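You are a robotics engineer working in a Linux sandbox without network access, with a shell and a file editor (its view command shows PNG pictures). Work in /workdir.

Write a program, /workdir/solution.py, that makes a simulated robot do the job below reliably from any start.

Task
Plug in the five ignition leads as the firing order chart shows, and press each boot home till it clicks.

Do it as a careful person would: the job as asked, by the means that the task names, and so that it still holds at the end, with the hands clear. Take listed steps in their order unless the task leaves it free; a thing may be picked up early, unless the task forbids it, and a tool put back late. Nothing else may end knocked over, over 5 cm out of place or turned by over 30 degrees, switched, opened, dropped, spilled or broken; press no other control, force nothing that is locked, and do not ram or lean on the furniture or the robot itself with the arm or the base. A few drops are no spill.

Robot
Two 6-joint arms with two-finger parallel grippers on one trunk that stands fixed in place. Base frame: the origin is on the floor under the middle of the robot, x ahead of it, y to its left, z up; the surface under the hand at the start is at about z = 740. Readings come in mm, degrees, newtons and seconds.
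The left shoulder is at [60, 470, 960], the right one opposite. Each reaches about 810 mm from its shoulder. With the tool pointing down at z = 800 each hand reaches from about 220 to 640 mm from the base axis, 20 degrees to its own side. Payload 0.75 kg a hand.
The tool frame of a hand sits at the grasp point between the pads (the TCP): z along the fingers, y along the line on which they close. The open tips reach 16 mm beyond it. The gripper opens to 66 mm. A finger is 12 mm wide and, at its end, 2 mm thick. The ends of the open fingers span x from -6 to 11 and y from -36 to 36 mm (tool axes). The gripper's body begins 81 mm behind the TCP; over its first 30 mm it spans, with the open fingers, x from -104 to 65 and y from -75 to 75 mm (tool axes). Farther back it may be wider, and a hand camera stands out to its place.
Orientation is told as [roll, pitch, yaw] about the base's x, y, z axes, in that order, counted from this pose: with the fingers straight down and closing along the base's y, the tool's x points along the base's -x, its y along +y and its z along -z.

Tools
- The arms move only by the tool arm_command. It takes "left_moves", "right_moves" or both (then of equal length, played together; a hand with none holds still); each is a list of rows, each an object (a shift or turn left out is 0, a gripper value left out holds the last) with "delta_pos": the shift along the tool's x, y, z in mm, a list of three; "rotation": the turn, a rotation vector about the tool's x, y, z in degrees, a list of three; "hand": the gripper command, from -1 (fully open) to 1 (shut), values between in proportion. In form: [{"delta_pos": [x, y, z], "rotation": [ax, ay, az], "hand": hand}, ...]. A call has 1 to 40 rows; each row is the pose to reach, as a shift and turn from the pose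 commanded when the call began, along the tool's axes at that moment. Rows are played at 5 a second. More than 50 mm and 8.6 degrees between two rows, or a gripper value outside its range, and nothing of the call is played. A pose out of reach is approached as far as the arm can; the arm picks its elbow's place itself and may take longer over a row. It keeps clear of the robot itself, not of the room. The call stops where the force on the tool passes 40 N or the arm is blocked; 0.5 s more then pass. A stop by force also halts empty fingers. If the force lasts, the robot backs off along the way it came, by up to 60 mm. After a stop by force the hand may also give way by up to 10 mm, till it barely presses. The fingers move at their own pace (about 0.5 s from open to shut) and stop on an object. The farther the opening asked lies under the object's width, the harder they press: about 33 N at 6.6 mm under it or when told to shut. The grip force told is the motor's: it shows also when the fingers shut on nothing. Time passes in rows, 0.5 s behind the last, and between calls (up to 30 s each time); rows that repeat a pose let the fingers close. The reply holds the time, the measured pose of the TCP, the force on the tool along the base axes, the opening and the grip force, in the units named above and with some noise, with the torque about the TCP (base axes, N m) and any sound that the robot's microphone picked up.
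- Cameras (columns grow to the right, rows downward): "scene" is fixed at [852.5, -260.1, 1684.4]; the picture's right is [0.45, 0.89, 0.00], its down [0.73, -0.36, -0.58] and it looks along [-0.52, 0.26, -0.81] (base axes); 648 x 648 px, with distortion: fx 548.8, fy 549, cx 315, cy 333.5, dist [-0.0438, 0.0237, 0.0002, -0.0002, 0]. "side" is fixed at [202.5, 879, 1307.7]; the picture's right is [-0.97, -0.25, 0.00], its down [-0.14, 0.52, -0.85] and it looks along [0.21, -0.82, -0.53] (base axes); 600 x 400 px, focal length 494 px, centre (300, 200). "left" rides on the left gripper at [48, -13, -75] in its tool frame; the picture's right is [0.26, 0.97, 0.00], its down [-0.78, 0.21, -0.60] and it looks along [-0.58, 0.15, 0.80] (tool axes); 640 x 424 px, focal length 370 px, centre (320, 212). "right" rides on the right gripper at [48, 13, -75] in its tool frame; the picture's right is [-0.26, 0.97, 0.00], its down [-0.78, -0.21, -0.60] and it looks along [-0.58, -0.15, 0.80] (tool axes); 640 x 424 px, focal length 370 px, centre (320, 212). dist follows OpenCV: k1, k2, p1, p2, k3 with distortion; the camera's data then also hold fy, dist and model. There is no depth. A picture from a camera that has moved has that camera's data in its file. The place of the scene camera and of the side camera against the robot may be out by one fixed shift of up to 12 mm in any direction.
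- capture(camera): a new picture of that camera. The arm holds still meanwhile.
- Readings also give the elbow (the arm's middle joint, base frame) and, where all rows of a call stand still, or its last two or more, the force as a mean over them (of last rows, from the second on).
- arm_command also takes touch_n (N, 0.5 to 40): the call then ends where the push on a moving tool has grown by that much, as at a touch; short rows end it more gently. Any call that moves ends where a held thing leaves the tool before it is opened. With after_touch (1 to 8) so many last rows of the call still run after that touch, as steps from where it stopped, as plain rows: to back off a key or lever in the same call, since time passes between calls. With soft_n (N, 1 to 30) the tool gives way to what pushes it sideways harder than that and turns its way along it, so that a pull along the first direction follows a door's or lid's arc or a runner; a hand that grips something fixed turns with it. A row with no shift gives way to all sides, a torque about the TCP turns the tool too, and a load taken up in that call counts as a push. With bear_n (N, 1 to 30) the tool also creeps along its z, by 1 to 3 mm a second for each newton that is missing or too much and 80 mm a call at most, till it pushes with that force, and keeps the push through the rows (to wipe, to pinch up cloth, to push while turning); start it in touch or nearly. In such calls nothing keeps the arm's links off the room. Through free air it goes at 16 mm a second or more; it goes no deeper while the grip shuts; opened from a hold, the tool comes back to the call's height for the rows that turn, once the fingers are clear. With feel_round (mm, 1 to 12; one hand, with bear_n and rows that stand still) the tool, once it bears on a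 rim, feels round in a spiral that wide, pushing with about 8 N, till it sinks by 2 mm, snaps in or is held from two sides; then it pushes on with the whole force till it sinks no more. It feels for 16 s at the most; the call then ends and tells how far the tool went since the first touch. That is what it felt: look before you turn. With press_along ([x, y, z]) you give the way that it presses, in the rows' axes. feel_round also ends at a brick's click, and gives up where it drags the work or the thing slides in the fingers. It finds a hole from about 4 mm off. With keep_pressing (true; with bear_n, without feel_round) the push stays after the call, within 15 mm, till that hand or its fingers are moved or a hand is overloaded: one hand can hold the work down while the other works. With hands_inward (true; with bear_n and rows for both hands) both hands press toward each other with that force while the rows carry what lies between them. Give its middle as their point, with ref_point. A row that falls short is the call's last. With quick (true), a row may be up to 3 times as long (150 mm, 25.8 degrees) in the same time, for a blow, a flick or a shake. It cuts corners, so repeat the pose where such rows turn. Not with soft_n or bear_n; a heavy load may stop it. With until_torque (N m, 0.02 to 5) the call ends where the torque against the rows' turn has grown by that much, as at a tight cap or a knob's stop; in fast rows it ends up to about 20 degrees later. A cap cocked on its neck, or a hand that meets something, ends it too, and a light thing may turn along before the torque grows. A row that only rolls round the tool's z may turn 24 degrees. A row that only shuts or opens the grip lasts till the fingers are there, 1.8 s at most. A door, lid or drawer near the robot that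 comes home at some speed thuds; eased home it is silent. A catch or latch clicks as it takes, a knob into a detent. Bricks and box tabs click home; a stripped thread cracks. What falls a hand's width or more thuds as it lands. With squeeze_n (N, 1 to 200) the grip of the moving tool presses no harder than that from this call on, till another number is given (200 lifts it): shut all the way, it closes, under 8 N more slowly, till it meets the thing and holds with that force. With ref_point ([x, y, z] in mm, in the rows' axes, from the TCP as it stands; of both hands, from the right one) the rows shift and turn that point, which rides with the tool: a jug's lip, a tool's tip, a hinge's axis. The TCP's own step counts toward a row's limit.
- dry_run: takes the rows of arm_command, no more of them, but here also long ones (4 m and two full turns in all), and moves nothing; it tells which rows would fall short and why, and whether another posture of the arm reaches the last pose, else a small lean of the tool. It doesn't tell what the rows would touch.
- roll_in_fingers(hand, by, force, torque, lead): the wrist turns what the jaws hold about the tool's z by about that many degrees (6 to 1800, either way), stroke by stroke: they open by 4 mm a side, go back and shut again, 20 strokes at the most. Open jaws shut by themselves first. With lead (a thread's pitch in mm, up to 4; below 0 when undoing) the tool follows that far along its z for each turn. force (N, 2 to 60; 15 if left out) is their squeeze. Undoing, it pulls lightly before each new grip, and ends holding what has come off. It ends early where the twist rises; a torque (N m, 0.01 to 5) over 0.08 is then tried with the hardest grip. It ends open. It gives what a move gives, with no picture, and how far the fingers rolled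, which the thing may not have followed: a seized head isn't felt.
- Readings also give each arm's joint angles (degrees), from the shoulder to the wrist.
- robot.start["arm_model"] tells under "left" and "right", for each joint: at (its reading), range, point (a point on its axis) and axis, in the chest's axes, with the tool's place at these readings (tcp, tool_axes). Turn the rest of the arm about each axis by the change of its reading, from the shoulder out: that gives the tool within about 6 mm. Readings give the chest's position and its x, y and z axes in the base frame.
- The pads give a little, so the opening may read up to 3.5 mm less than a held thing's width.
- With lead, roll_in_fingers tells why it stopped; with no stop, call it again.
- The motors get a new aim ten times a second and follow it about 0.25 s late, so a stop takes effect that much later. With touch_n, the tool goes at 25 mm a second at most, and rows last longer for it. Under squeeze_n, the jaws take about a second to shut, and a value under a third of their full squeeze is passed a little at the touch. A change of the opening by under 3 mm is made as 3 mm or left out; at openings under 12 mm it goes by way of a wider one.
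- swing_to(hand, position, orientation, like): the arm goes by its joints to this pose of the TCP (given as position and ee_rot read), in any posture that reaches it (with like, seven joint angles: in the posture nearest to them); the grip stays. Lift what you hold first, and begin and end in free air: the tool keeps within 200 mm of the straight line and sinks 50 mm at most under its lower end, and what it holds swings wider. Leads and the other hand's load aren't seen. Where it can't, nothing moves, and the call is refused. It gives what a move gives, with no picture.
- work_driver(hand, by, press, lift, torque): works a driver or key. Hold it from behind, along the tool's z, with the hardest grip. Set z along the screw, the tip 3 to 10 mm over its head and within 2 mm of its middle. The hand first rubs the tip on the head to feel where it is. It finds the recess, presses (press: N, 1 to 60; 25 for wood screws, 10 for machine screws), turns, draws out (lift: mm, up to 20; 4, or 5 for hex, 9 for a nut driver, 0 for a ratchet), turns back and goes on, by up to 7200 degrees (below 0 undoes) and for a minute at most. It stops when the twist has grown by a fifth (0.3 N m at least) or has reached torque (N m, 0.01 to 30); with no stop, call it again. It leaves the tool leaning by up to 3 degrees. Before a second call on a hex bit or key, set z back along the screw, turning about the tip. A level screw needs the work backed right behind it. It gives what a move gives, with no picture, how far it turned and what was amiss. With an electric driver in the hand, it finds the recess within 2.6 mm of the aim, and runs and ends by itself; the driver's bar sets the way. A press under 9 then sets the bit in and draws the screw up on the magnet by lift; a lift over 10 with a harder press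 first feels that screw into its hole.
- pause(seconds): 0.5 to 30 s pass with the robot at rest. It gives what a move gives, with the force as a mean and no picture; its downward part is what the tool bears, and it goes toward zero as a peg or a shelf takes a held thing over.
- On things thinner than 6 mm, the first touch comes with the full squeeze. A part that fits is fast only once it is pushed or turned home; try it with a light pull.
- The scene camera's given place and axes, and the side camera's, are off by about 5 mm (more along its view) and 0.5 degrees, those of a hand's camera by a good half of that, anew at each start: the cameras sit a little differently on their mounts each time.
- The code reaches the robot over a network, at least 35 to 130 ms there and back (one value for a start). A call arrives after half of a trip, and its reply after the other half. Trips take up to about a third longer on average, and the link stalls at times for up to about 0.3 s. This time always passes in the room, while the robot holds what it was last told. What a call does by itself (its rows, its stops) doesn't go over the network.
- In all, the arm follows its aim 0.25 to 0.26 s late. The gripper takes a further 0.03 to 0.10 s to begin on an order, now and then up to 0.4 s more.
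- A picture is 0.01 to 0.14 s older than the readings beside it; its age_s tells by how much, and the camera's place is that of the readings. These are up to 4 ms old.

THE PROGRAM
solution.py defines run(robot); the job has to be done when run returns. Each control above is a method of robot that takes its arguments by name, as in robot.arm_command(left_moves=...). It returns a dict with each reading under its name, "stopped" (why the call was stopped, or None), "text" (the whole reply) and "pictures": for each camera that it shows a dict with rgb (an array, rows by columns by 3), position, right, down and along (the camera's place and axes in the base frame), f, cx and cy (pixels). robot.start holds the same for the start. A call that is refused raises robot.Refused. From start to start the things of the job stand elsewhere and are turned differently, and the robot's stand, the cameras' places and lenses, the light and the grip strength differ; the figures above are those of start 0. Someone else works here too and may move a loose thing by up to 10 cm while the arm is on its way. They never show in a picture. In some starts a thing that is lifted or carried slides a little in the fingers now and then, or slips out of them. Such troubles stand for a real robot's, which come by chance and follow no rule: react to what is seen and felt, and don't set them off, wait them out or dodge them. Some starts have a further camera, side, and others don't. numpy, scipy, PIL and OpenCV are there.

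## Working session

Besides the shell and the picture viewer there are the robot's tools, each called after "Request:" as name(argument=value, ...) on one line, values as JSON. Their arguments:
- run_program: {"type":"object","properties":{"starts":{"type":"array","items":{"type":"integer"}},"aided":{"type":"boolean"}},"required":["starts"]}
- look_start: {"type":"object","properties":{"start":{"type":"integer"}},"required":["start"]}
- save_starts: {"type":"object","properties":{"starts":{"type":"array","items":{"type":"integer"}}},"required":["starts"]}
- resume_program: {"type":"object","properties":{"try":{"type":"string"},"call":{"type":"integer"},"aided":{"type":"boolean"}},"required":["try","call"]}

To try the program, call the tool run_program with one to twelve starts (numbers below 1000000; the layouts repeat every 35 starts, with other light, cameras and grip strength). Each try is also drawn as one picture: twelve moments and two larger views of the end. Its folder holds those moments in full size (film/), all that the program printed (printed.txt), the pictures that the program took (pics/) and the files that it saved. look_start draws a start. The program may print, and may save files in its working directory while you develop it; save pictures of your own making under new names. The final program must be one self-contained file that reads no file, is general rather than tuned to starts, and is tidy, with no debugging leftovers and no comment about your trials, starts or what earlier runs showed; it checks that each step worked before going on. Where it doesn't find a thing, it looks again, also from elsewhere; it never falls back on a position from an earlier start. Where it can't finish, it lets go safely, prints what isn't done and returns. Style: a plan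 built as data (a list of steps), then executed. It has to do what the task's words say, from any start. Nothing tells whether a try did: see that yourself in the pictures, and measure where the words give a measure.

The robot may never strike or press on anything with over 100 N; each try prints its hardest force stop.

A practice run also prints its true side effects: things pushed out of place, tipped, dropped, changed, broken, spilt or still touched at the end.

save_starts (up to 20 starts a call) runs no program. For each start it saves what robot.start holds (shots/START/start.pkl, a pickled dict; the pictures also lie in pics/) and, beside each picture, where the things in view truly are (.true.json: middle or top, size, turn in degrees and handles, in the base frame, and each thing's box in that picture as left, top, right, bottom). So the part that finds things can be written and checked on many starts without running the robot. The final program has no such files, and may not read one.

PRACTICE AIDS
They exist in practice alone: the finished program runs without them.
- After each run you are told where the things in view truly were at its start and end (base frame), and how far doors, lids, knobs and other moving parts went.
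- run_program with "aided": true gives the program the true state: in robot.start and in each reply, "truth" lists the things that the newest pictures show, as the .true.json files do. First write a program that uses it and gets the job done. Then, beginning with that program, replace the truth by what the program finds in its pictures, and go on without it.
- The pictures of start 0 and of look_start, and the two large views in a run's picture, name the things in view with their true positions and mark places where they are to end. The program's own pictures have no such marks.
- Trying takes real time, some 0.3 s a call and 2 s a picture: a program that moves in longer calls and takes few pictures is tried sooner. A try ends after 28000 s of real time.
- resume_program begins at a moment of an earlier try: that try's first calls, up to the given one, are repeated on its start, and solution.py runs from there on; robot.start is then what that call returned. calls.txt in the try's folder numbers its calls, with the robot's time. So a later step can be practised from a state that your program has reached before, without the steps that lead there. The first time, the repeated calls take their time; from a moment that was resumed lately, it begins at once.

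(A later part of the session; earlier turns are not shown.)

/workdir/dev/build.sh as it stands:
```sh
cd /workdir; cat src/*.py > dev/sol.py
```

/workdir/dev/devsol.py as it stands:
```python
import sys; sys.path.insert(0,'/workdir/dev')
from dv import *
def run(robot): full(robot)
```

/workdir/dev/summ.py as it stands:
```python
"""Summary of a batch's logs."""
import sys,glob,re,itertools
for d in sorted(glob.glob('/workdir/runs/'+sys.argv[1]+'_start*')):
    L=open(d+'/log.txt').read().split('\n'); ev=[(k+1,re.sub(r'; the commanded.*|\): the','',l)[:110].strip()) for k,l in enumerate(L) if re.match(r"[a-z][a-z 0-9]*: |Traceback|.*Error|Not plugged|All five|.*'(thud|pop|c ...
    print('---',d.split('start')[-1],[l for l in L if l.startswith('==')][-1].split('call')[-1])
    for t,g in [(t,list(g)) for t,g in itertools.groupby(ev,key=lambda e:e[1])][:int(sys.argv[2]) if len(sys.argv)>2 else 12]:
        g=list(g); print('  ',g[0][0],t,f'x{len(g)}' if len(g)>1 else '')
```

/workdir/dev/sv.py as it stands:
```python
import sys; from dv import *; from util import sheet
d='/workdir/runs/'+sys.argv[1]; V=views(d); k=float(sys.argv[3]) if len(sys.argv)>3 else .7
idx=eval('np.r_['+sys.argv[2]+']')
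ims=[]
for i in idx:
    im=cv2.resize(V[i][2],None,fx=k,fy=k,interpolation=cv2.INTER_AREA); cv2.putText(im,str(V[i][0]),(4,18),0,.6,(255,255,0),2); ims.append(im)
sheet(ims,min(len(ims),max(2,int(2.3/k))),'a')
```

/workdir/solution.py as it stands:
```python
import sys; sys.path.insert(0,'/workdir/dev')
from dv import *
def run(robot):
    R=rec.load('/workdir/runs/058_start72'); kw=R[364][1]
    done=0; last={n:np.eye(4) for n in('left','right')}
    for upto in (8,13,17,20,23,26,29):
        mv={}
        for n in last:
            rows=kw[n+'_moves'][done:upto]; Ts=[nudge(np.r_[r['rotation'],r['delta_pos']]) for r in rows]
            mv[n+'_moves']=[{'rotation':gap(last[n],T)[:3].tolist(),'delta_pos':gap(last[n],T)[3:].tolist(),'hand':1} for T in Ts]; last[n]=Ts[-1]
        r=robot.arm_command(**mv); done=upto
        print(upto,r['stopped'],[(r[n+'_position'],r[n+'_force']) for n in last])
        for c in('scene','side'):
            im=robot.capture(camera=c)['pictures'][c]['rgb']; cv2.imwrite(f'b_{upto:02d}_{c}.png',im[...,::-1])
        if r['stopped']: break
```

```bash
cd /workdir; sh dev/build.sh; cp dev/devsol.py solution.py
```

```text
(no output)
```

Request:
run_program(starts=[70,71,74,75,76,77,78,80,81,82,83,84])

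```text
start 70: the program ran to its end; ended at 1066 s after 554 calls; force stops 0; side effects: none; picture: runs/060_start70/film.png
truly, at the start (base frame, mm): red ignition lead middle [517.0, 479.0, 744.0]; red short boot middle [402.0, 426.0, 748.0], turned 126.0 degrees; red long boot middle [423.0, 377.0, 749.0], turned 126.0 degrees; red ignition lead middle [437.0, 321.0, 744.0]; red short boot middle [319.0, 277.0, 748.0], turned 122.0 degrees; red long boot middle [337.0, 226.0, 749.0], turned 122.0 degrees; red ignition lead middle [495.0, -293.0, 744.0]; red short boot middle [395.0, -216.0, 748.0], turned 65.0 degrees; red long boot middle [362.0, -258.0, 749.0], turned 65.0 degrees; red ignition lead middle [371.0, -294.0, 746.0]; red short boot middle [243.0, -269.0, 748.0], turned 113.0 degrees; red long boot middle [253.0, -321.0, 749.0], turned 113.0 degrees; black ignition lead middle [228.0, 72.0, 744.0]; black short boot middle [225.0, 229.0, 748.0], turned 1.0 degrees; black short boot middle [231.0, -85.0, 748.0], turned -179.0 degrees
truly, at the end (base frame, mm): red ignition lead middle [440.0, 106.0, 946.0]; red short boot middle [372.0, 86.0, 843.0], turned -146.0 degrees; red long boot middle [508.0, 128.0, 811.0], turned -53.0 degrees; red ignition lead middle [443.0, 55.0, 943.0]; red short boot middle [372.0, 34.0, 843.0], turned -149.0 degrees; red long boot middle [508.0, 43.0, 811.0], turned -75.0 degrees; red ignition lead middle [477.0, -46.0, 951.0]; red short boot middle [424.0, 34.0, 843.0], turned 39.0 degrees; red long boot middle [508.0, -128.0, 811.0], turned 83.0 degrees; red ignition lead middle [507.0, 22.0, 937.0]; red short boot middle [424.0, 86.0, 843.0], turned 109.0 degrees; red long boot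 middle [508.0, -43.0, 812.0], turned 97.0 degrees; black ignition lead middle [392.0, -11.0, 931.0]; black short boot middle [398.0, 60.0, 843.0], turned -62.0 degrees; black short boot middle [398.0, -90.0, 863.0], turned 118.0 degrees

start 71: the program ran to its end; ended at 555 s after 283 calls; force stops 0; side effects: none; picture: runs/060_start71/film.png
truly, at the start (base frame, mm): red ignition lead middle [538.0, 335.0, 744.0]; red short boot middle [432.0, 405.0, 748.0], turned 68.0 degrees; red long boot middle [402.0, 362.0, 749.0], turned 68.0 degrees; red ignition lead middle [540.0, 184.0, 744.0]; red short boot middle [423.0, 228.0, 748.0], turned 79.0 degrees; red long boot middle [401.0, 180.0, 749.0], turned 78.0 degrees; red ignition lead middle [476.0, -374.0, 744.0]; red short boot middle [373.0, -300.0, 748.0], turned 66.0 degrees; red long boot middle [341.0, -343.0, 749.0], turned 65.0 degrees; red ignition lead middle [439.0, -453.0, 744.0]; red short boot middle [324.0, -401.0, 748.0], turned 77.0 degrees; red long boot middle [301.0, -449.0, 749.0], turned 77.0 degrees; black ignition lead middle [295.0, -60.0, 744.0]; black short boot middle [271.0, 96.0, 748.0], turned 9.0 degrees; black short boot middle [319.0, -215.0, 748.0], turned -172.0 degrees
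truly, at the end (base frame, mm): red ignition lead middle [538.0, 335.0, 744.0]; red short boot middle [432.0, 405.0, 748.0], turned 68.0 degrees; red long boot middle [402.0, 362.0, 749.0], turned 68.0 degrees; red ignition lead middle [540.0, 184.0, 744.0]; red short boot middle [423.0, 228.0, 748.0], turned 79.0 degrees; red long boot middle [401.0, 180.0, 749.0], turned 78.0 degrees; red ignition lead middle [526.0, -26.0, 952.0]; red short boot middle [474.0, 36.0, 843.0], turned 78.0 degrees; red long boot middle [558.0, -92.0, 811.0], turned 83.0 degrees; red ignition lead middle [521.0, -98.0, 950.0]; red short boot middle [474.0, -16.0, 843.0], turned 92.0 degrees; red long boot middle [558.0, -177.0, 811.0], turned 75.0 degrees; black ignition lead middle [453.0, -63.0, 931.0]; black short boot middle [448.0, 10.0, 843.0], turned 0.0 degrees; black short boot middle [448.0, -140.0, 863.0], turned 41.0 degrees; firing order chart middle [731.0, -121.0, 873.0], turned -92.0 degrees

start 74: the program ran to its end; ended at 863 s after 451 calls; force stops 0; side effects: none; picture: runs/060_start74/film.png
truly, at the start (base frame, mm): red ignition lead middle [486.0, 435.0, 744.0]; red short boot middle [365.0, 475.0, 748.0], turned 83.0 degrees; red long boot middle [348.0, 424.0, 749.0], turned 83.0 degrees; red ignition lead middle [387.0, 384.0, 746.0]; red short boot middle [259.0, 383.0, 748.0], turned 105.0 degrees; red long boot middle [261.0, 330.0, 749.0], turned 104.0 degrees; red ignition lead middle [508.0, -235.0, 744.0]; red short boot middle [388.0, -196.0, 748.0], turned 83.0 degrees; red long boot middle [370.0, -246.0, 749.0], turned 83.0 degrees; red ignition lead middle [428.0, -317.0, 744.0]; red short boot middle [303.0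, -338.0, 748.0], turned 111.0 degrees; red long boot middle [311.0, -391.0, 749.0], turned 111.0 degrees; black ignition lead middle [281.0, -74.0, 744.0]; black short boot middle [304.0, 81.0, 748.0], turned -8.0 degrees; black short boot middle [259.0, -230.0, 748.0], turned 171.0 degrees
truly, at the end (base frame, mm): red ignition lead middle [439.0, 167.0, 942.0]; red short boot middle [372.0, 136.0, 843.0], turned -130.0 degrees; red long boot middle [508.0, 178.0, 811.0], turned -53.0 degrees; red ignition lead middle [444.0, 101.0, 947.0]; red short boot middle [372.0, 84.0, 843.0], turned 89.0 degrees; red long boot middle [508.0, 93.0, 811.0], turned -83.0 degrees; red ignition lead middle [469.0, 1.0, 949.0]; red short boot middle [424.0, 84.0, 843.0], turned 108.0 degrees; red long boot middle [508.0, -78.0, 811.0], turned 90.0 degrees; red ignition lead middle [476.0, 72.0, 953.0]; red short boot middle [424.0, 136.0, 843.0], turned 47.0 degrees; red long boot middle [508.0, 7.0, 811.0], turned 98.0 degrees; black ignition lead middle [396.0, 39.0, 931.0]; black short boot middle [398.0, 110.0, 843.0], turned -16.0 degrees; black short boot middle [398.0, -40.0, 863.0], turned 141.0 degrees

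start 75: the program ran to its end; ended at 1027 s after 560 calls; force stops 0; side effects: none; picture: runs/060_start75/film.png
truly, at the start (base frame, mm): red ignition lead middle [460.0, 531.0, 744.0]; red short boot middle [336.0, 559.0, 748.0], turned 89.0 degrees; red long boot middle [323.0, 508.0, 749.0], turned 88.0 degrees; red ignition lead middle [462.0, 437.0, 744.0]; red short boot middle [339.0, 405.0, 748.0], turned 116.0 degrees; red long boot middle [351.0, 353.0, 749.0], turned 116.0 degrees; red ignition lead middle [458.0, -146.0, 744.0]; red short boot middle [337.0, -108.0, 748.0], turned 84.0 degrees; red long boot middle [320.0, -158.0, 749.0], turned 84.0 degrees; red ignition lead middle [463.0, -299.0, 744.0]; red short boot middle [352.0, -237.0, 748.0], turned 72.0 degrees; red long boot middle [325.0, -283.0, 749.0], turned 72.0 degrees; black ignition lead middle [291.0, 130.0, 744.0]; black short boot middle [275.0, 286.0, 748.0], turned 6.0 degrees; black short boot middle [306.0, -26.0, 748.0], turned -174.0 degrees
truly, at the end (base frame, mm): red ignition lead middle [435.0, 221.0, 943.0]; red short boot middle [372.0, 186.0, 843.0], turned -164.0 degrees; red long boot middle [508.0, 228.0, 812.0], turned -53.0 degrees; red ignition lead middle [485.0, 55.0, 949.0]; red short boot middle [424.0, 134.0, 843.0], turned 30.0 degrees; red long boot middle [508.0, -28.0, 811.0], turned 64.0 degrees; red ignition lead middle [439.0, 135.0, 952.0]; red short boot middle [372.0, 133.0, 843.0], turned -165.0 degrees; red long boot middle [508.0, 143.0, 811.0], turned -173.0 degrees; red ignition lead middle [472.0, 121.0, 952.0]; red short boot middle [424.0, 186.0, 843.0], turned 104.0 degrees; red long boot middle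 [508.0, 58.0, 811.0], turned 98.0 degrees; black ignition lead middle [401.0, 89.0, 931.0]; black short boot middle [398.0, 160.0, 844.0], turned 0.0 degrees; black short boot middle [398.0, 10.0, 863.0], turned 136.0 degrees

start 76: the program ran to its end; ended at 901 s after 471 calls; force stops 0; side effects: none; picture: runs/060_start76/film.png
truly, at the start (base frame, mm): red ignition lead middle [414.0, 407.0, 744.0]; red short boot middle [287.0, 405.0, 748.0], turned 102.0 degrees; red long boot middle [287.0, 352.0, 749.0], turned 102.0 degrees; red ignition lead middle [465.0, 225.0, 747.0]; red short boot middle [351.0, 274.0, 748.0], turned 73.0 degrees; red long boot middle [324.0, 227.0, 749.0], turned 73.0 degrees; red ignition lead middle [461.0, -198.0, 781.0]; red short boot middle [351.0, -227.0, 748.0], turned 116.0 degrees; red long boot middle [364.0, -279.0, 749.0], turned 115.0 degrees; red ignition lead middle [381.0, -279.0, 744.0]; red short boot middle [262.0, -322.0, 748.0], turned 122.0 degrees; red long boot middle [279.0, -372.0, 749.0], turned 121.0 degrees; black ignition lead middle [294.0, 1.0, 744.0]; black short boot middle [315.0, 157.0, 748.0], turned -8.0 degrees; black short boot middle [273.0, -154.0, 748.0], turned 172.0 degrees; firing order chart middle [695.0, -92.0, 873.0], turned -85.0 degrees
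truly, at the end (base frame, mm): red ignition lead middle [442.0, 36.0, 946.0]; red short boot middle [372.0, 34.0, 843.0], turned -150.0 degrees; red long boot middle [508.0, 43.0, 811.0], turned -82.0 degrees; red ignition lead middle [448.0, 240.0, 744.0]; red short boot middle [324.0, 272.0, 748.0], turned 80.0 degrees; red long boot middle [314.0, 224.0, 749.0], turned 79.0 degrees; red ignition lead middle [447.0, -74.0, 935.0]; red short boot middle [424.0, 34.0, 843.0], turned 113.0 degrees; red long boot middle [508.0, -127.0, 811.0], turned 38.0 degrees; red ignition lead middle [475.0, 25.0, 952.0]; red short boot middle [424.0, 86.0, 843.0], turned 103.0 degrees; red long boot middle [508.0, -43.0, 812.0], turned 97.0 degrees; black ignition lead middle [395.0, -13.0, 931.0]; black short boot middle [398.0, 60.0, 843.0], turned -56.0 degrees; black short boot middle [398.0, -90.0, 863.0], turned 61.0 degrees; firing order chart middle [695.0, -92.0, 873.0], turned -85.0 degrees

start 77: the program ran to its end; ended at 931 s after 505 calls; force stops 0; side effects: none; picture: runs/060_start77/film.png
truly, at the start (base frame, mm): red ignition lead middle [550.0, 439.0, 744.0]; red short boot middle [429.0, 400.0, 748.0], turned 119.0 degrees; red long boot middle [444.0, 349.0, 749.0], turned 119.0 degrees; red ignition lead middle [530.0, 174.0, 744.0]; red short boot middle [429.0, 220.0, 748.0], turned 56.0 degrees; red long boot middle [390.0, 184.0, 749.0], turned 56.0 degrees; red ignition lead middle [510.0, -365.0, 744.0]; red short boot middle [408.0, -289.0, 748.0], turned 65.0 degrees; red long boot middle [375.0, -332.0, 749.0], turned 65.0 degrees; red ignition lead middle [546.0, -492.0, 744.0]; red short boot middle [456.0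, -402.0, 748.0], turned 57.0 degrees; red long boot middle [418.0, -439.0, 749.0], turned 56.0 degrees; black ignition lead middle [363.0, -73.0, 744.0]; black short boot middle [372.0, 84.0, 748.0], turned -3.0 degrees; black short boot middle [355.0, -230.0, 748.0], turned 177.0 degrees
truly, at the end (base frame, mm): red ignition lead middle [489.0, -3.0, 944.0]; red short boot middle [422.0, -16.0, 843.0], turned -124.0 degrees; red long boot middle [558.0, -7.0, 811.0], turned -60.0 degrees; red ignition lead middle [489.0, 38.0, 946.0]; red short boot middle [422.0, 36.0, 843.0], turned -131.0 degrees; red long boot middle [558.0, 78.0, 811.0], turned 113.0 degrees; red ignition lead middle [526.0, -28.0, 952.0]; red short boot middle [474.0, 36.0, 843.0], turned 87.0 degrees; red long boot middle [558.0, -93.0, 811.0], turned 82.0 degrees; red ignition lead middle [521.0, -98.0, 950.0]; red short boot middle [474.0, -16.0, 843.0], turned 83.0 degrees; red long boot middle [558.0, -178.0, 811.0], turned 75.0 degrees; black ignition lead middle [452.0, -63.0, 931.0]; black short boot middle [448.0, 10.0, 843.0], turned 0.0 degrees; black short boot middle [448.0, -140.0, 863.0], turned 41.0 degrees

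start 78: the program ran to its end; ended at 1048 s after 544 calls; force stops 0; side effects: none; picture: runs/060_start78/film.png
truly, at the start (base frame, mm): red ignition lead middle [455.0, 410.0, 746.0]; red short boot middle [367.0, 501.0, 748.0], turned 54.0 degrees; red long boot middle [328.0, 466.0, 749.0], turned 48.0 degrees; red ignition lead middle [444.0, 334.0, 745.0]; red short boot middle [318.0, 338.0, 748.0], turned 100.0 degrees; red long boot middle [315.0, 285.0, 749.0], turned 99.0 degrees; red ignition lead middle [462.0, -158.0, 747.0]; red short boot middle [331.0, -162.0, 748.0], turned 118.0 degrees; red long boot middle [347.0, -213.0, 749.0], turned 120.0 degrees; red ignition lead middle [375.0, -397.0, 744.0]; red short boot middle [275.0, -319.0, 748.0], turned 64.0 degrees; red long boot middle [242.0, -361.0, 749.0], turned 63.0 degrees; black ignition lead middle [223.0, 2.0, 744.0]; black short boot middle [201.0, 157.0, 748.0], turned 8.0 degrees; black short boot middle [245.0, -154.0, 748.0], turned -172.0 degrees; firing order chart middle [664.0, -43.0, 873.0], turned -88.0 degrees
truly, at the end (base frame, mm): red ignition lead middle [402.0, 85.0, 951.0]; red short boot middle [322.0, 84.0, 843.0], turned -130.0 degrees; red long boot middle [458.0, 92.0, 811.0], turned 98.0 degrees; red ignition lead middle [439.0, 6.0, 948.0]; red short boot middle [374.0, 84.0, 843.0], turned 30.0 degrees; red long boot middle [458.0, -78.0, 811.0], turned 58.0 degrees; red ignition lead middle [405.0, 169.0, 947.0]; red short boot middle [322.0, 136.0, 843.0], turned -128.0 degrees; red long boot middle [458.0, 178.0, 811.0], turned 127.0 degrees; red ignition lead middle [428.0, 72.0, 953.0]; red short boot middle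 [374.0, 136.0, 843.0], turned 54.0 degrees; red long boot middle [458.0, 7.0, 811.0], turned 96.0 degrees; black ignition lead middle [350.0, 40.0, 931.0]; black short boot middle [348.0, 110.0, 843.0], turned -3.0 degrees; black short boot middle [348.0, -40.0, 863.0], turned 51.0 degrees

start 80: the program ran to its end; ended at 1078 s after 527 calls; force stops 0; side effects: none; picture: runs/060_start80/film.png
truly, at the start (base frame, mm): red ignition lead middle [367.0, 418.0, 744.0]; red short boot middle [242.0, 399.0, 748.0], turned 110.0 degrees; red long boot middle [248.0, 346.0, 749.0], turned 110.0 degrees; red ignition lead middle [467.0, 224.0, 744.0]; red short boot middle [346.0, 259.0, 748.0], turned 85.0 degrees; red long boot middle [330.0, 208.0, 749.0], turned 85.0 degrees; red ignition lead middle [463.0, -395.0, 746.0]; red short boot middle [360.0, -325.0, 748.0], turned 67.0 degrees; red long boot middle [337.0, -347.0, 749.0], turned 55.0 degrees; red ignition lead middle [442.0, -465.0, 744.0]; red short boot middle [327.0, -415.0, 748.0], turned 78.0 degrees; red long boot middle [304.0, -458.0, 749.0], turned 77.0 degrees; black ignition lead middle [202.0, 63.0, 744.0]; black short boot middle [206.0, 220.0, 748.0], turned -1.0 degrees; black short boot middle [199.0, -94.0, 748.0], turned 179.0 degrees; firing order chart middle [664.0, -64.0, 873.0], turned -94.0 degrees
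truly, at the end (base frame, mm): red ignition lead middle [434.0, -98.0, 949.0]; red short boot middle [374.0, -16.0, 843.0], turned 8.0 degrees; red long boot middle [458.0, -178.0, 811.0], turned 50.0 degrees; red ignition lead middle [395.0, -17.0, 952.0]; red short boot middle [322.0, -16.0, 843.0], turned 72.0 degrees; red long boot middle [458.0, -7.0, 811.0], turned -80.0 degrees; red ignition lead middle [427.0, -27.0, 953.0]; red short boot middle [374.0, 36.0, 843.0], turned 52.0 degrees; red long boot middle [458.0, -92.0, 812.0], turned 96.0 degrees; red ignition lead middle [391.0, 75.0, 948.0]; red short boot middle [322.0, 36.0, 843.0], turned 8.0 degrees; red long boot middle [458.0, 78.0, 811.0], turned -63.0 degrees; black ignition lead middle [348.0, -62.0, 932.0]; black short boot middle [348.0, 10.0, 844.0], turned -77.0 degrees; black short boot middle [348.0, -140.0, 863.0], turned 57.0 degrees

start 81: the program ran to its end; ended at 862 s after 477 calls; force stops 0; side effects: none; picture: runs/060_start81/film.png
truly, at the start (base frame, mm): red ignition lead middle [571.0, 401.0, 744.0]; red short boot middle [446.0, 382.0, 748.0], turned 110.0 degrees; red long boot middle [453.0, 329.0, 749.0], turned 110.0 degrees; red ignition lead middle [444.0, 232.0, 744.0]; red short boot middle [318.0, 246.0, 748.0], turned 95.0 degrees; red long boot middle [312.0, 193.0, 749.0], turned 95.0 degrees; red ignition lead middle [524.0, -386.0, 744.0]; red short boot middle [427.0, -305.0, 748.0], turned 61.0 degrees; red long boot middle [392.0, -345.0, 749.0], turned 61.0 degrees; red ignition lead middle [495.0, -481.0, 744.0]; red short boot middle [382.0, -425.0, 748.0], turned 75.0 degrees; red long boot middle [357.0, -473.0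, 749.0], turned 75.0 degrees; black ignition lead middle [281.0, -88.0, 744.0]; black short boot middle [274.0, 69.0, 748.0], turned 3.0 degrees; black short boot middle [288.0, -245.0, 748.0], turned -177.0 degrees
truly, at the end (base frame, mm): red ignition lead middle [487.0, 70.0, 942.0]; red short boot middle [422.0, 36.0, 843.0], turned -145.0 degrees; red long boot middle [558.0, 78.0, 811.0], turned -53.0 degrees; red ignition lead middle [488.0, -3.0, 944.0]; red short boot middle [422.0, -16.0, 843.0], turned -142.0 degrees; red long boot middle [558.0, -7.0, 811.0], turned -64.0 degrees; red ignition lead middle [525.0, -30.0, 953.0]; red short boot middle [474.0, 36.0, 843.0], turned 55.0 degrees; red long boot middle [558.0, -93.0, 811.0], turned 82.0 degrees; red ignition lead middle [523.0, -96.0, 950.0]; red short boot middle [474.0, -16.0, 843.0], turned 82.0 degrees; red long boot middle [558.0, -178.0, 811.0], turned 75.0 degrees; black ignition lead middle [453.0, -63.0, 931.0]; black short boot middle [448.0, 10.0, 843.0], turned -1.0 degrees; black short boot middle [448.0, -140.0, 863.0], turned 47.0 degrees

start 82: the program ran to its end; ended at 959 s after 510 calls; force stops 0; side effects: none; picture: runs/060_start82/film.png
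truly, at the start (base frame, mm): red ignition lead middle [500.0, 350.0, 744.0]; red short boot middle [381.0, 307.0, 748.0], turned 122.0 degrees; red long boot middle [399.0, 256.0, 749.0], turned 121.0 degrees; red ignition lead middle [509.0, 177.0, 744.0]; red short boot middle [384.0, 199.0, 748.0], turned 91.0 degrees; red long boot middle [373.0, 147.0, 749.0], turned 91.0 degrees; red ignition lead middle [452.0, -310.0, 748.0]; red short boot middle [321.0, -316.0, 748.0], turned 119.0 degrees; red long boot middle [336.0, -368.0, 749.0], turned 119.0 degrees; red ignition lead middle [552.0, -627.0, 744.0]; red short boot middle [472.0, -530.0, 748.0], turned 51.0 degrees; red long boot middle [430.0, -563.0, 749.0], turned 51.0 degrees; black ignition lead middle [294.0, -42.0, 744.0]; black short boot middle [301.0, 115.0, 748.0], turned -3.0 degrees; black short boot middle [286.0, -198.0, 748.0], turned 177.0 degrees; firing order chart middle [760.0, -9.0, 873.0], turned -89.0 degrees
truly, at the end (base frame, mm): red ignition lead middle [526.0, -147.0, 950.0]; red short boot middle [474.0, -66.0, 843.0], turned -67.0 degrees; red long boot middle [558.0, -227.0, 811.0], turned 116.0 degrees; red ignition lead middle [585.0, -47.0, 875.0]; red short boot middle [475.0, -14.0, 844.0], turned -36.0 degrees; red long boot middle [558.0, -142.0, 812.0], turned 126.0 degrees; red ignition lead middle [521.0, -89.0, 941.0]; red short boot middle [422.0, -66.0, 843.0], turned 83.0 degrees; red long boot middle [558.0, -58.0, 811.0], turned 112.0 degrees; red ignition lead middle [494.0, 24.0, 950.0]; red short boot middle [422.0, -14.0, 843.0], turned 23.0 degrees; red long boot middle [558.0, 28.0, 811.0], turned -95.0 degrees; black ignition lead middle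 [446.0, -112.0, 931.0]; black short boot middle [448.0, -40.0, 843.0], turned -15.0 degrees; black short boot middle [448.0, -190.0, 863.0], turned 160.0 degrees

start 83: the program ran to its end; ended at 1106 s after 671 calls; force stops 0; side effects: none; picture: runs/060_start83/film.png
truly, at the start (base frame, mm): red ignition lead middle [424.0, 325.0, 744.0]; red short boot middle [298.0, 330.0, 748.0], turned 99.0 degrees; red long boot middle [294.0, 277.0, 749.0], turned 99.0 degrees; red ignition lead middle [496.0, 126.0, 748.0]; red short boot middle [389.0, 190.0, 748.0], turned 67.0 degrees; red long boot middle [358.0, 147.0, 749.0], turned 67.0 degrees; red ignition lead middle [501.0, -345.0, 744.0]; red short boot middle [377.0, -319.0, 748.0], turned 89.0 degrees; red long boot middle [365.0, -370.0, 749.0], turned 89.0 degrees; red ignition lead middle [458.0, -509.0, 744.0]; red short boot middle [364.0, -424.0, 748.0], turned 60.0 degrees; red long boot middle [327.0, -463.0, 749.0], turned 59.0 degrees; black ignition lead middle [295.0, -11.0, 744.0]; black short boot middle [277.0, 145.0, 748.0], turned 7.0 degrees; black short boot middle [313.0, -167.0, 748.0], turned -174.0 degrees
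truly, at the end (base frame, mm): red ignition lead middle [533.0, -145.0, 948.0]; red short boot middle [474.0, -66.0, 844.0], turned -66.0 degrees; red long boot middle [558.0, -228.0, 811.0], turned 119.0 degrees; red ignition lead middle [485.0, 18.0, 946.0]; red short boot middle [422.0, -14.0, 843.0], turned -169.0 degrees; red long boot middle [558.0, 28.0, 811.0], turned -53.0 degrees; red ignition lead middle [529.0, -83.0, 938.0]; red short boot middle [474.0, -13.0, 844.0], turned 0.0 degrees; red long boot middle [558.0, -143.0, 811.0], turned 82.0 degrees; red ignition lead middle [501.0, -84.0, 949.0]; red short boot middle [422.0, -66.0, 843.0], turned 68.0 degrees; red long boot middle [558.0, -58.0, 811.0], turned 112.0 degrees; black ignition lead middle [446.0, -111.0, 931.0]; black short boot middle [448.0, -40.0, 843.0], turned -15.0 degrees; black short boot middle [448.0, -190.0, 863.0], turned 165.0 degrees

start 84: the program ran to its end; ended at 895 s after 492 calls; force stops 0; side effects: none; picture: runs/060_start84/film.png
truly, at the start (base frame, mm): red ignition lead middle [479.0, 426.0, 744.0]; red short boot middle [355.0, 402.0, 748.0], turned 112.0 degrees; red long boot middle [364.0, 350.0, 749.0], turned 112.0 degrees; red ignition lead middle [407.0, 290.0, 744.0]; red short boot middle [292.0, 239.0, 748.0], turned 125.0 degrees; red long boot middle [312.0, 189.0, 749.0], turned 125.0 degrees; red ignition lead middle [480.0, -347.0, 746.0]; red short boot middle [362.0, -297.0, 748.0], turned 77.0 degrees; red long boot middle [342.0, -347.0, 749.0], turned 73.0 degrees; red ignition lead middle [483.0, -407.0, 746.0]; red short boot middle [359.0, -405.0, 748.0], turned 102.0 degrees; red long boot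 middle [353.0, -457.0, 749.0], turned 101.0 degrees; black ignition lead middle [270.0, -74.0, 744.0]; black short boot middle [296.0, 80.0, 748.0], turned -10.0 degrees; black short boot middle [244.0, -229.0, 748.0], turned 170.0 degrees; firing order chart middle [709.0, 18.0, 873.0], turned -84.0 degrees
truly, at the end (base frame, mm): red ignition lead middle [434.0, 73.0, 943.0]; red short boot middle [372.0, 36.0, 843.0], turned -170.0 degrees; red long boot middle [508.0, 78.0, 811.0], turned -53.0 degrees; red ignition lead middle [443.0, -15.0, 946.0]; red short boot middle [372.0, -16.0, 843.0], turned -163.0 degrees; red long boot middle [508.0, -7.0, 811.0], turned -68.0 degrees; red ignition lead middle [475.0, -26.0, 952.0]; red short boot middle [424.0, 36.0, 843.0], turned 101.0 degrees; red long boot middle [508.0, -93.0, 811.0], turned 89.0 degrees; red ignition lead middle [470.0, -99.0, 950.0]; red short boot middle [424.0, -16.0, 843.0], turned 93.0 degrees; red long boot middle [508.0, -178.0, 811.0], turned 82.0 degrees; black ignition lead middle [395.0, -61.0, 930.0]; black short boot middle [398.0, 10.0, 843.0], turned -21.0 degrees; black short boot middle [398.0, -140.0, 863.0], turned 174.0 degrees
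```

```bash
cd /workdir; python3 dev/summ.py 060 14
```

```text
--- 70  554 t=1066 cpu=117
   217 red lead 2: the boot has slid in the right hand 
   314 black lead: the boot has slid in the right hand 
   330 black lead: the boot sat badly in the left hand 
   488 All five leads are plugged in. 
--- 71  275 t=537 cpu=68
   231 black lead: the boot has slid in the left hand 
--- 74  451 t=862 cpu=102
   221 red lead 2: the boot has slid in the right hand 
   423 All five leads are plugged in. 
--- 75  560 t=1027 cpu=108
   42 red lead 3: the boot slipped out of the right hand 
   316 red lead 2: the boot sat badly in the right hand 
   406 red lead 1: the boot slipped out of the left hand 
   504 All five leads are plugged in. 
--- 76  453 t=859 cpu=96
   370 red lead 1: the lead lies against the chart, and the chart cannot be held x2
--- 77  505 t=931 cpu=104
   369 red lead 1: the boot sat badly in the left hand 
   453 All five leads are plugged in. 
--- 78  544 t=1048 cpu=127
   400 red lead 1: the boot sat badly in the right hand 
   484 All five leads are plugged in. 
--- 80  527 t=1078 cpu=139
   219 red lead 2: the boot sat badly in the right hand 
   354 black lead: the boot sat badly in the left hand 
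   515 All five leads are plugged in. 
--- 81  477 t=862 cpu=88
   408 All five leads are plugged in. 
--- 82  510 t=958 cpu=109
   432 All five leads are plugged in. 
--- 83  671 t=1106 cpu=104
   292 red lead 4: the boot does not find tower 4 
   528 All five leads are plugged in. 
--- 84  492 t=895 cpu=104
   413 All five leads are plugged in. 
```

```bash
cd /workdir; grep -n "^order\|^chart\|^cal" runs/060_start71/log.txt runs/060_start76/log.txt -h | cut -c1-420; grep -h "cal " runs/060_start71/log.txt | cut -c1-150
```

```text
29:chart [ 184.7 -128.7 6.3] -1.6 0.48
31:order [[('left', 'tower 3', -22.5, 55), ('right', 'well 3', 60.0, 49)], [('left', 'tower 4', -15.0, 60), ('right', 'well 4', 52.5, 49)], [('right', 'coil', 22.5, 60), ('left', 'centre tower', -22.5, 60)], [('right', 'tower 2', 37.5, 60), ('left', 'well 2', -82.5, 52)], [('right', 'tower 1', 15.0, 60), ('left', 'well 1', -75.0, 49)]]
31:chart [ 199.4 -160.7 6.3] 4.96 0.49
33:order [[('left', 'tower 3', 15.0, 55), ('right', 'well 3', 75.0, 49)], [('left', 'tower 4', -0.0, 55), ('right', 'well 4', 60.0, 49)], [('right', 'tower 2', 7.5, 55), ('left', 'well 2', -105.0, 49)], [('right', 'coil', 37.5, 60), ('left', 'centre tower', -37.5, 60)], [('right', 'tower 1', 15.0, 60), ('left', 'well 1', -75.0, 49)]]
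v0@6 cal left -45 5 [-0.96 3.09 -3.16 1.83 0.03 1.41] 328 0.55
v1@9 cal left -100 5 [ 0.37 0.23 -0.01 0.02 2.38 2.83] 383 0.53
v2@12 cal left -90 40 [ 0.03 -0.32 -0.1 0.2 -0.35 1.69] 363 0.53
v3@15 cal left -45 30 [-0.05 -0.06 -0.02 0.28 -0.29 -0.05] 260 0.51
v4@18 cal left -30 -25 [ 0.12 0.08 -0.08 -0.11 0.42 0.35] 230 0.47
v5@23 cal right -45 5 [ 0.39 -0.71 -1.87 -3.49 4.8 9.37] 365 0.65
v6@26 cal right -100 5 [-0.23 0.04 -0.03 0.2 2.59 3.88] 352 0.57
v7@29 cal right -90 40 [ 0.06 -0.1 -0.29 2.19 -0.19 2.6 ] 371 0.59
v8@32 cal right -45 30 [-0.06 0.04 0. -0.1 0.35 -0.05] 283 0.56
v9@35 cal right 25 5 [ 0.18 -0.25 -0.14 0.93 1.16 -0.17] 216 0.54
v10@38 cal right -30 -25 [ 0.14 0.05 -0.03 -0.26 0.48 -0.37] 286 0.52
```

```bash
cd /workdir; tail -22 runs/060_start71/log.txt | cut -c1-220; cat runs/060_start71/printed.txt | tail; echo; sed -n '355,$p' runs/060_start76/log.txt | grep -v press_home | cut -c1-220; tail runs/060_start76/printed.txt
```

```text
route ['right'] 1 0 61.54
route ['left'] 1 0 124.75
v55@283 Traceback (most recent call last):
  File "/workdir/dev/dv.py", line 46, in full
    try: sol.run(robot)
         ~~~~~~~^^^^^^^
  File "/workdir/dev/sol.py", line 2066, in run
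    topic = execute(job.plan([topic for topic in setbacks if setbacks[topic] >= PATIENCE]))
  File "/workdir/dev/sol.py", line 2051, in execute
    step.action(*step.arguments)
    ~~~~~~~~~~~^^^^^^^^^^^^^^^^^
  File "/workdir/dev/sol.py", line 1548, in fetch
    pinched = colour == "red" and self.may_be_pinched(end.arm, sighting.pose)
                                  ~~~~~~~~~~~~~~~~~~~^^^^^^^^^^^^^^^^^^^^^^^^
  File "/workdir/dev/sol.py", line 1609, in may_be_pinched
    note("pinch", view.shows(pixels).sum(), (view.sample(pixels, view.colours["red"]) * view.shows(pixels)).sum())
                                             ~~~~~~~~~~~^^^^^^^^^^^^^^^^^^^^^^^^^^^^^
  File "/workdir/dev/sol.py", line 431, in sample
    values = cv2.remap(image, padded, None, cv2.INTER_LINEAR, borderMode=cv2.BORDER_REPLICATE)
cv2.error: OpenCV(4.12.0) /io/opencv/modules/imgproc/src/imgwarp.cpp:1703: error: (-215:Assertion failed) !_map1.empty() in function 'remap'

saved crash call 283

v70@403 survey right 14 []
route ['right'] 1 0 60.79
route ['left'] 1 0 36.26
v71@406 survey left 40 []
route ['right'] 1 0 36.14
v72@408 survey right 14 []
route ['left'] 1 29 201.45
v73@410 pinch 6 3.99
route ['left'] 1 29 84.63
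v74@412 outer [([-45.61, 213.45, 8.77], 0.90), ([-45.53, 213.21, 9.31], 0.89)]
route ['left'] 1 0 67.58
v75@414 refind [ 0.15 0.27 -0. 0.67 -0.49 -1.59] [1.0]
v76@417 refind [-0. -0.14 -0. 0.37 0.56 0.28] [0.9]
grasp Grasp(angle=np.int64(60), roll=0, bite=7.5, opening=34.0)
width 14.6
red lead 1: the lead lies against the chart, and the chart cannot be held
== the hands clear_hands call 422 t=798 cpu=92
route ['left'] 1 0 84.22
== red lead 1 fetch call 424 t=803 cpu=92
route ['left'] 1 0 60.58
v77@426 survey left 40 [(0.59, 1.0, [-60.62, 163.66, 9.16])]
route ['left'] 1 0 81.79
v78@428 survey left 40 []
route ['right'] 1 0 36.05
v79@430 survey right 14 []
route ['left'] 1 0 118.37
v80@432 survey left 40 [(0.45, 0.83, [-59.54, 163.43, 8.42])]
route ['left'] 1 29 97.46
v81@434 route ['left'] 1 0 98.79
route ['right'] 1 0 123.94
v82@437 chart [ 198. -160. 6.3] 4.4 0.23
route ['right'] 1 0 98.49
route ['left'] 1 29 222.37
v83@440 pinch 5 3.20
route ['left'] 1 29 85.19
v84@442 outer [([-59.28, 211.73, 8. ], 0.92), ([-59.51, 211.6 , 8.72], 0.92)]
route ['left'] 1 0 67.55
v85@444 refind [ 0.28 0.15 -0. 0.77 1.03 -1.09] [1.0]
v86@446 refind [-0.06 -0.12 -0. 0.2 0.17 -0.13] [0.94]
grasp Grasp(angle=np.int64(60), roll=0, bite=7.5, opening=34.0)
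width 14.7
red lead 1: the lead lies against the chart, and the chart cannot be held
== the hands clear_hands call 451 t=854 cpu=96
route ['left'] 1 0 83.87
== red lead 1 fetch call 453 t=859 cpu=96
route ['left'] 1 0 60.48
v87@455 survey left 40 [(0.63, 1.0, [-70.6 , 161.61, 9.64])]
route ['left'] 1 0 45.65
v88@457 survey left 40 [(0.63, 0.91, [-70.18, 161.56, 8.83])]
route ['left'] 1 0 96.42
route ['right'] 1 0 108.57
v89@460 survey right 14 []
route ['right'] 1 0 108.49
route ['left'] 1 0 47.67
v90@463 survey left 40 [(0.69, 1.0, [-71.31, 161.91, 9.9 ])]
route ['left'] 1 0 101.78
v91@465 route ['left'] 1 0 98.83
route ['right'] 1 0 115.29
v92@468 chart [ 197.3 -160. 6.3] 4.4 0.23
route ['right'] 1 0 98.34
route ['left'] 1 29 216.40
v93@471 Traceback (most recent call last):
  File "/workdir/dev/dv.py", line 46, in full
    try: sol.run(robot)
         ~~~~~~~^^^^^^^
  File "/workdir/dev/sol.py", line 2066, in run
    topic = execute(job.plan([topic for topic in setbacks if setbacks[topic] >= PATIENCE]))
  File "/workdir/dev/sol.py", line 2051, in execute
    step.action(*step.arguments)
    ~~~~~~~~~~~^^^^^^^^^^^^^^^^^
  File "/workdir/dev/sol.py", line 1548, in fetch
    pinched = colour == "red" and self.may_be_pinched(end.arm, sighting.pose)
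                                  ~~~~~~~~~~~~~~~~~~~^^^^^^^^^^^^^^^^^^^^^^^^
  File "/workdir/dev/sol.py", line 1609, in may_be_pinched
    note("pinch", view.shows(pixels).sum(), (view.sample(pixels, view.colours["red"]) * view.shows(pixels)).sum())
                                             ~~~~~~~~~~~^^^^^^^^^^^^^^^^^^^^^^^^^^^^^
  File "/workdir/dev/sol.py", line 431, in sample
    values = cv2.remap(image, padded, None, cv2.INTER_LINEAR, borderMode=cv2.BORDER_REPLICATE)
cv2.error: OpenCV(4.12.0) /io/opencv/modules/imgproc/src/imgwarp.cpp:1703: error: (-215:Assertion failed) !_map1.empty() in function 'remap'

saved crash call 471
```

```bash
cd /workdir; awk '/red lead 4 approach/{f=1} f&&/hold |engine|pressed|ways|does not|route .*,/{print} /tower 4.*snap/{exit}' runs/060_start83/log.txt | cut -c1-150; for s in 70 75 77 78 80; do echo "-- $s"; grep -B6 "sat badly" runs/060_start$s/log.txt | grep "hold \|ways .*\[\]" | cut -c1-150; done
```

```text
v47@250 hold left [-2.03 0.03 -0. 0.14 -0.15 0.77] 0.52 [46, 22, 33, 21, 25, 34] 14.5
ways tower 4 [(-90.0, 0, 0.59), (-86.0, 0, 0.32), (-94.0, 0, 0.3)] 57.02 6.81 -19.95
v48@251 hold right [1.76 0.29 0. 0.2 1.46 0.06] 0.67 [77, 40, 44, 57, 43, 39] 16.3
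ways well 4 [(52.5, 0, 0.89), (56.5, 0, 0.89), (60.5, 0, 0.89)] 51.24 10.88 -19.71
route ['left', 'right'] 6 127 517.56
v49@259 hold left [ 0.04 0.53 -0. 0.08 -0.06 0.05] 0.44 [39, 11, 15, 21, 17, 18] 14.5
engine [-0.11 -0.14 0.07 0.26 -0.82 -0.25] 99 0.36 [ 0.08 -0.11 0.63]
pressed tower 4 [0. 0. 0.] [ 5.76 2.53 -1.41] [-2.53 5.76 -1.41] 
v50@281 hold left [-0.29 -0.3 -0. -0.03 0.05 -0. ] 0.55 [47, 42, 48, 26, 27, 33] 14.5
engine [-0.06 -0.02 0.11 -0.04 -0.75 -0.23] 97 0.34 [ 0.12 -0.14 0.64]
pressed tower 4 [0. 0. 0.] [ 2.71 1.28 -1.51] [-1.28 2.71 -1.51] 
v51@297 hold left [-0.27 0. 0. -0.06 0.13 0. ] 0.71 [61, 51, 43, 61, 39, 24] 14.5
engine [-0.07 -0.1 0.07 0.41 -0.56 -0.07] 92 0.34 [-0.2 -0.01 0.49]
pressed tower 4 [0. 0. 0.] [ 2.65 0.48 -0.48] [-0.48 2.65 -0.48] 
v52@311 hold left [-0.01 -0.01 0. 0.01 -0.01 0.01] 0.7 [61, 42, 40, 34, 61, 40] 14.5
engine [-0.04 -0.07 0.03 0.45 -0.57 -0.09] 90 0.34 [-0.24 -0.05 0.56]
pressed tower 4 [0. 0. 0.] [ 0.87 -0.08 -2.02] [ 0.08 0.87 -2.02] 
v53@327 hold left [ 0.25 -0.03 -0. 0.03 -0.07 -0.02] 0.68 [59, 37, 39, 39, 23, 40] 14.5
engine [-0.05 -0.06 0.04 0.25 -0.73 -0.26] 92 0.34 [-0.02 -0.18 0.68]
pressed tower 4 [-0. 2. 0.] [ 0.83 1.88 -1.13] [-1.88 0.83 -1.13] 
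v54@344 hold left [-0.02 0.05 -0. -0.01 -0.07 0.01] 0.64 [55, 35, 40, 21, 36, 30] 14.5
engine [-0.05 -0.03 0.08 0. -0.57 -0.41] 85 0.31 [ 0.14 -0.32 0.48]
pressed tower 4 [-1. -1.5 0. ] [ 0.99 -0.96 -0.17] [ 0.96 0.99 -0.17] 
v55@358 hold left [-0.32 -0.11 -0. -0.04 0.17 0. ] 0.7 [61, 50, 44, 40, 35, 24] 14.5
engine [-0.06 -0.07 0.03 0.42 -0.63 -0.09] 88 0.33 [-0.21 -0.03 0.58]
pressed tower 4 [-1.5 -0. 0. ] [-0.23 -0.34 -2.4 ] [ 0.34 -0.23 -2.4 ] 
v56@376 hold left [-0.08 -0.01 -0. -0. 0.01 0. ] 0.72 [62, 40, 20, 40, 30, 41] 14.5
engine [-0.04 -0.06 0.04 0.1 -0.64 -0.18] 86 0.32 [ 0.11 -0.09 0.57]
pressed tower 4 [-1.5 1.5 0. ] [-0.54 0.04 -2. ] [-0.04 -0.54 -2. ] 
red lead 4: the boot does not find tower 4
v57@392 hold right [-2.89 0.19 -0. 0.01 1.19 0.21] 0.74 [82, 44, 39, 52, 39, 81] 16.3
ways well 4 [(52.5, 0, 0.89), (56.5, 0, 0.89), (48.5, 0, 0.89)] 54.12 11.36 -19.71
v58@393 hold left [ 0.1 -0.04 -0. 0.02 0.11 -0.04] 0.7 [60, 60, 32, 20, 35, 31] 14.5
ways tower 4 [(-90.0, 0, 0.58), (-86.0, 0, 0.32), (-94.0, 0, 0.31)] 57.63 6.91 -19.87
route ['right', 'left'] 47 168 583.56
v59@401 hold left [ 0.38 0.21 -0. 0.02 -0.13 0.03] 0.52 [46, 20, 23, 28, 11, 17] 14.5
engine [-0.09 -0.15 0.05 0.37 -0.88 -0.21] 98 0.36 [ 0.01 -0.08 0.76]
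pressed tower 4 [0. 0. 0.] [ 5.14 2.11 -1.47] [-2.11 5.14 -1.47] 
v60@416 hold left [-0.36 -0.17 0. -0. 0.02 0. ] 0.74 [64, 40, 41, 42, 25, 37] 14.5
engine [-0.03 -0. 0.06 0.06 -0.47 -0.5 ] 77 0.29 [ 0.05 -0.45 0.45]
pressed tower 4 [0. 0. 0.] [ 3.7 1.14 -1.2 ] [-1.14 3.7 -1.2 ] 
v61@433 hold left [ 0.24 -0.03 -0. 0.01 -0.15 -0.01] 0.62 [53, 45, 32, 26, 25, 53] 14.5
engine [-0.06 -0.05 0.06 0.21 -0.76 -0.37] 89 0.33 [ 0.01 -0.28 0.69]
pressed tower 4 [0. 0. 0.] [ 1.96 0.25 -1.55] [-0.25 1.96 -1.55] 
v62@448 hold left [-0.06 0.04 0. 0. 0.05 -0. ] 0.73 [63, 49, 43, 40, 24, 33] 14.5
engine [-0.08 0.03 0.14 0.44 -0.64 -0.35] 82 0.3 [-0.43 -0.33 0.61]
pressed tower 4 [-0.5 -0. 0. ] [ 0.64 -1.39 -14.33] [ 1.39 0.64 -14.33] snap
-- 70
v72@369 hold left [-1.08 -0.47 0. -0.11 0.11 0.07] 0.63 [62, 63, 36, 63, 32, 32] 15.4
ways centre tower [] 64.22 2.31 -18.54
-- 75
v66@363 hold right [-10. -0.44 0.04 0.83 -0.91 1.2 ] 0.57 [44, 30, 49, 18, 16, 35] 14.5
ways tower 2 [] 69.99 1.07 -18.24
-- 77
v79@423 hold left [-1.22 0.24 -0. 0.07 -1.37 0.45] 0.72 [75, 40, 24, 35, 42, 33] 16.5
ways well 1 [] 81.22 5.66 -19.72
-- 78
v85@466 hold right [-0.43 0.09 -0. 0.23 -1. -0.9 ] 0.67 [65, 48, 29, 64, 43, 48] 15.1
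ways tower 1 [] 80.42 5.34 -18.52
-- 80
v50@238 hold right [-19.35 -0.87 0.18 -0.37 4.72 1.24] 0.42 [31, 41, 24, 23, 37, 36] 14.6
ways tower 2 [] 79.34 7.28 -18.69
v75@366 hold left [-1.23 0.21 -0. -0.76 -0.04 -0.24] 0.55 [67, 34, 23, 24, 33, 43] 15.6
ways centre tower [] 91.23 2.23 -18.96
```

```bash
cd /workdir; grep "^order" runs/060_start83/log.txt runs/060_start82/log.txt -h| cut -c1-400; awk '/v49@259/{f=1} f{print} /v51@297/{exit}' runs/060_start83/log.txt | cut -c1-110; awk '/v62@448/{f=1} f{print} /pressed/&&f{exit}' runs/060_start83/log.txt | cut -c1-110;  cd dev; python3 sv.py 060_start83 '49,50,53,62' .9
```

```text
order [[('left', 'tower 2', -22.5, 55), ('right', 'well 2', 90.0, 49)], [('left', 'tower 3', -75.0, 55), ('right', 'well 3', 60.0, 49)], [('left', 'tower 4', -90.0, 55), ('right', 'well 4', 52.5, 49)], [('right', 'coil', 60.0, 60), ('left', 'centre tower', -37.5, 60)], [('right', 'tower 1', 0.0, 55), ('left', 'well 1', -75.0, 49)]]
order [[('left', 'tower 2', -22.5, 55), ('right', 'well 2', 90.0, 49)], [('left', 'tower 3', -75.0, 55), ('right', 'well 3', 60.0, 49)], [('left', 'tower 4', -90.0, 55), ('right', 'well 4', 52.5, 49)], [('right', 'coil', 60.0, 60), ('left', 'centre tower', -37.5, 60)], [('right', 'tower 1', 0.0, 60), ('left', 'well 1', -82.5, 49)]]
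v49@259 hold left [ 0.04 0.53 -0. 0.08 -0.06 0.05] 0.44 [39, 11, 15, 21, 17, 18] 14.5
engine [-0.11 -0.14 0.07 0.26 -0.82 -0.25] 99 0.36 [ 0.08 -0.11 0.63]
 push 1 [4.98 3.23 4.38] [-4.45 6.22 9.39]
 push 1 [5.08 3.3 3.85] [-6.98 8.86 10.2 ]
 push 5 [5.19 3.16 0.49] [-4.46 5.86 10.44]
 push 5 [ 5.02 2.97 -1.16] [-5.74 6.97 11.96]
 push 5 [ 5.22 2.71 -1.23] [-6.34 8.48 12.57]
 push 9 [ 5.77 2.6 -1.34] [-1.43 4.81 13.26]
 push 13 [ 5.67 2.6 -1.33] [-2.1 4.25 14.58]
 push 17 [ 5.76 2.53 -1.41] [ 1.99 0.81 16.78]
pressed tower 4 [0. 0. 0.] [ 5.76 2.53 -1.41] [-2.53 5.76 -1.41] 
v50@281 hold left [-0.29 -0.3 -0. -0.03 0.05 -0. ] 0.55 [47, 42, 48, 26, 27, 33] 14.5
engine [-0.06 -0.02 0.11 -0.04 -0.75 -0.23] 97 0.34 [ 0.12 -0.14 0.64]
 push 1 [ 2.54 -0.01 3.48] [2.27 0.15 9.22]
 push 5 [2.5 1.19 1.03] [-2.97 3.77 10.07]
 push 5 [ 2.23 1.47 -0.34] [-4.47 5.32 11.81]
 push 9 [ 2.55 1.39 -1.31] [-3.09 4.68 13.29]
 push 13 [ 2.53 1.47 -1.44] [-0.77 2.4 13.55]
 push 17 [ 2.71 1.28 -1.51] [-0.9 3.54 18.17]
pressed tower 4 [0. 0. 0.] [ 2.71 1.28 -1.51] [-1.28 2.71 -1.51] 
v51@297 hold left [-0.27 0. 0. -0.06 0.13 0. ] 0.71 [61, 51, 43, 61, 39, 24] 14.5
v62@448 hold left [-0.06 0.04 0. 0. 0.05 -0. ] 0.73 [63, 49, 43, 40, 24, 33] 14.5
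engine [-0.08 0.03 0.14 0.44 -0.64 -0.35] 82 0.3 [-0.43 -0.33 0.61]
 push 1 [ 0.8 -0.22 2.38] [-1.48 2.51 6.92]
 push 5 [ 1.05 0.63 -0.41] [0.84 1.23 7.65]
 push 5 [ 1.37 0.62 -0.7 ] [-0.38 2.76 8.06]
 push 9 [ 1.44 0.52 -1.56] [ 2.53 -0.71 9.71]
 push 13 [ 1.18 0.35 -1.83] [ 4.39 -2.24 10.67]
 push 17 [ 1.13 -0.05 -2.62] [ 2.42 -0.81 13.47]
 push 21 [ 0.85 -0.68 -3.21] [ 1.67 -0.88 16.78]
 push 25 [ 0.92 -1.08 -4.9 ] [-1.93 1.38 20.46]
 push 25 [ 1.13 -1.02 -7.76] [ 3.57 -2.68 20.38]
 push 25 [ 0.93 -1.29 -8.73] [ 2.99 -1.86 20.57]
 push 29 [ 1.03 -1.31 -10.05] [-5.22 4.39 24.24]
 push 33 [ 1.28 -1.68 -10.72] [ 0.94 0.39 28.37]
  [464 arm_command] {'heard': 'snap'}
 push 37 [ 1.14 -1.39 -14.33] [-1.03 1.49 30.1 ]
pressed tower 4 [-0.5 -0. 0. ] [ 0.64 -1.39 -14.33] [ 1.39 0.64 -14.33] snap
```

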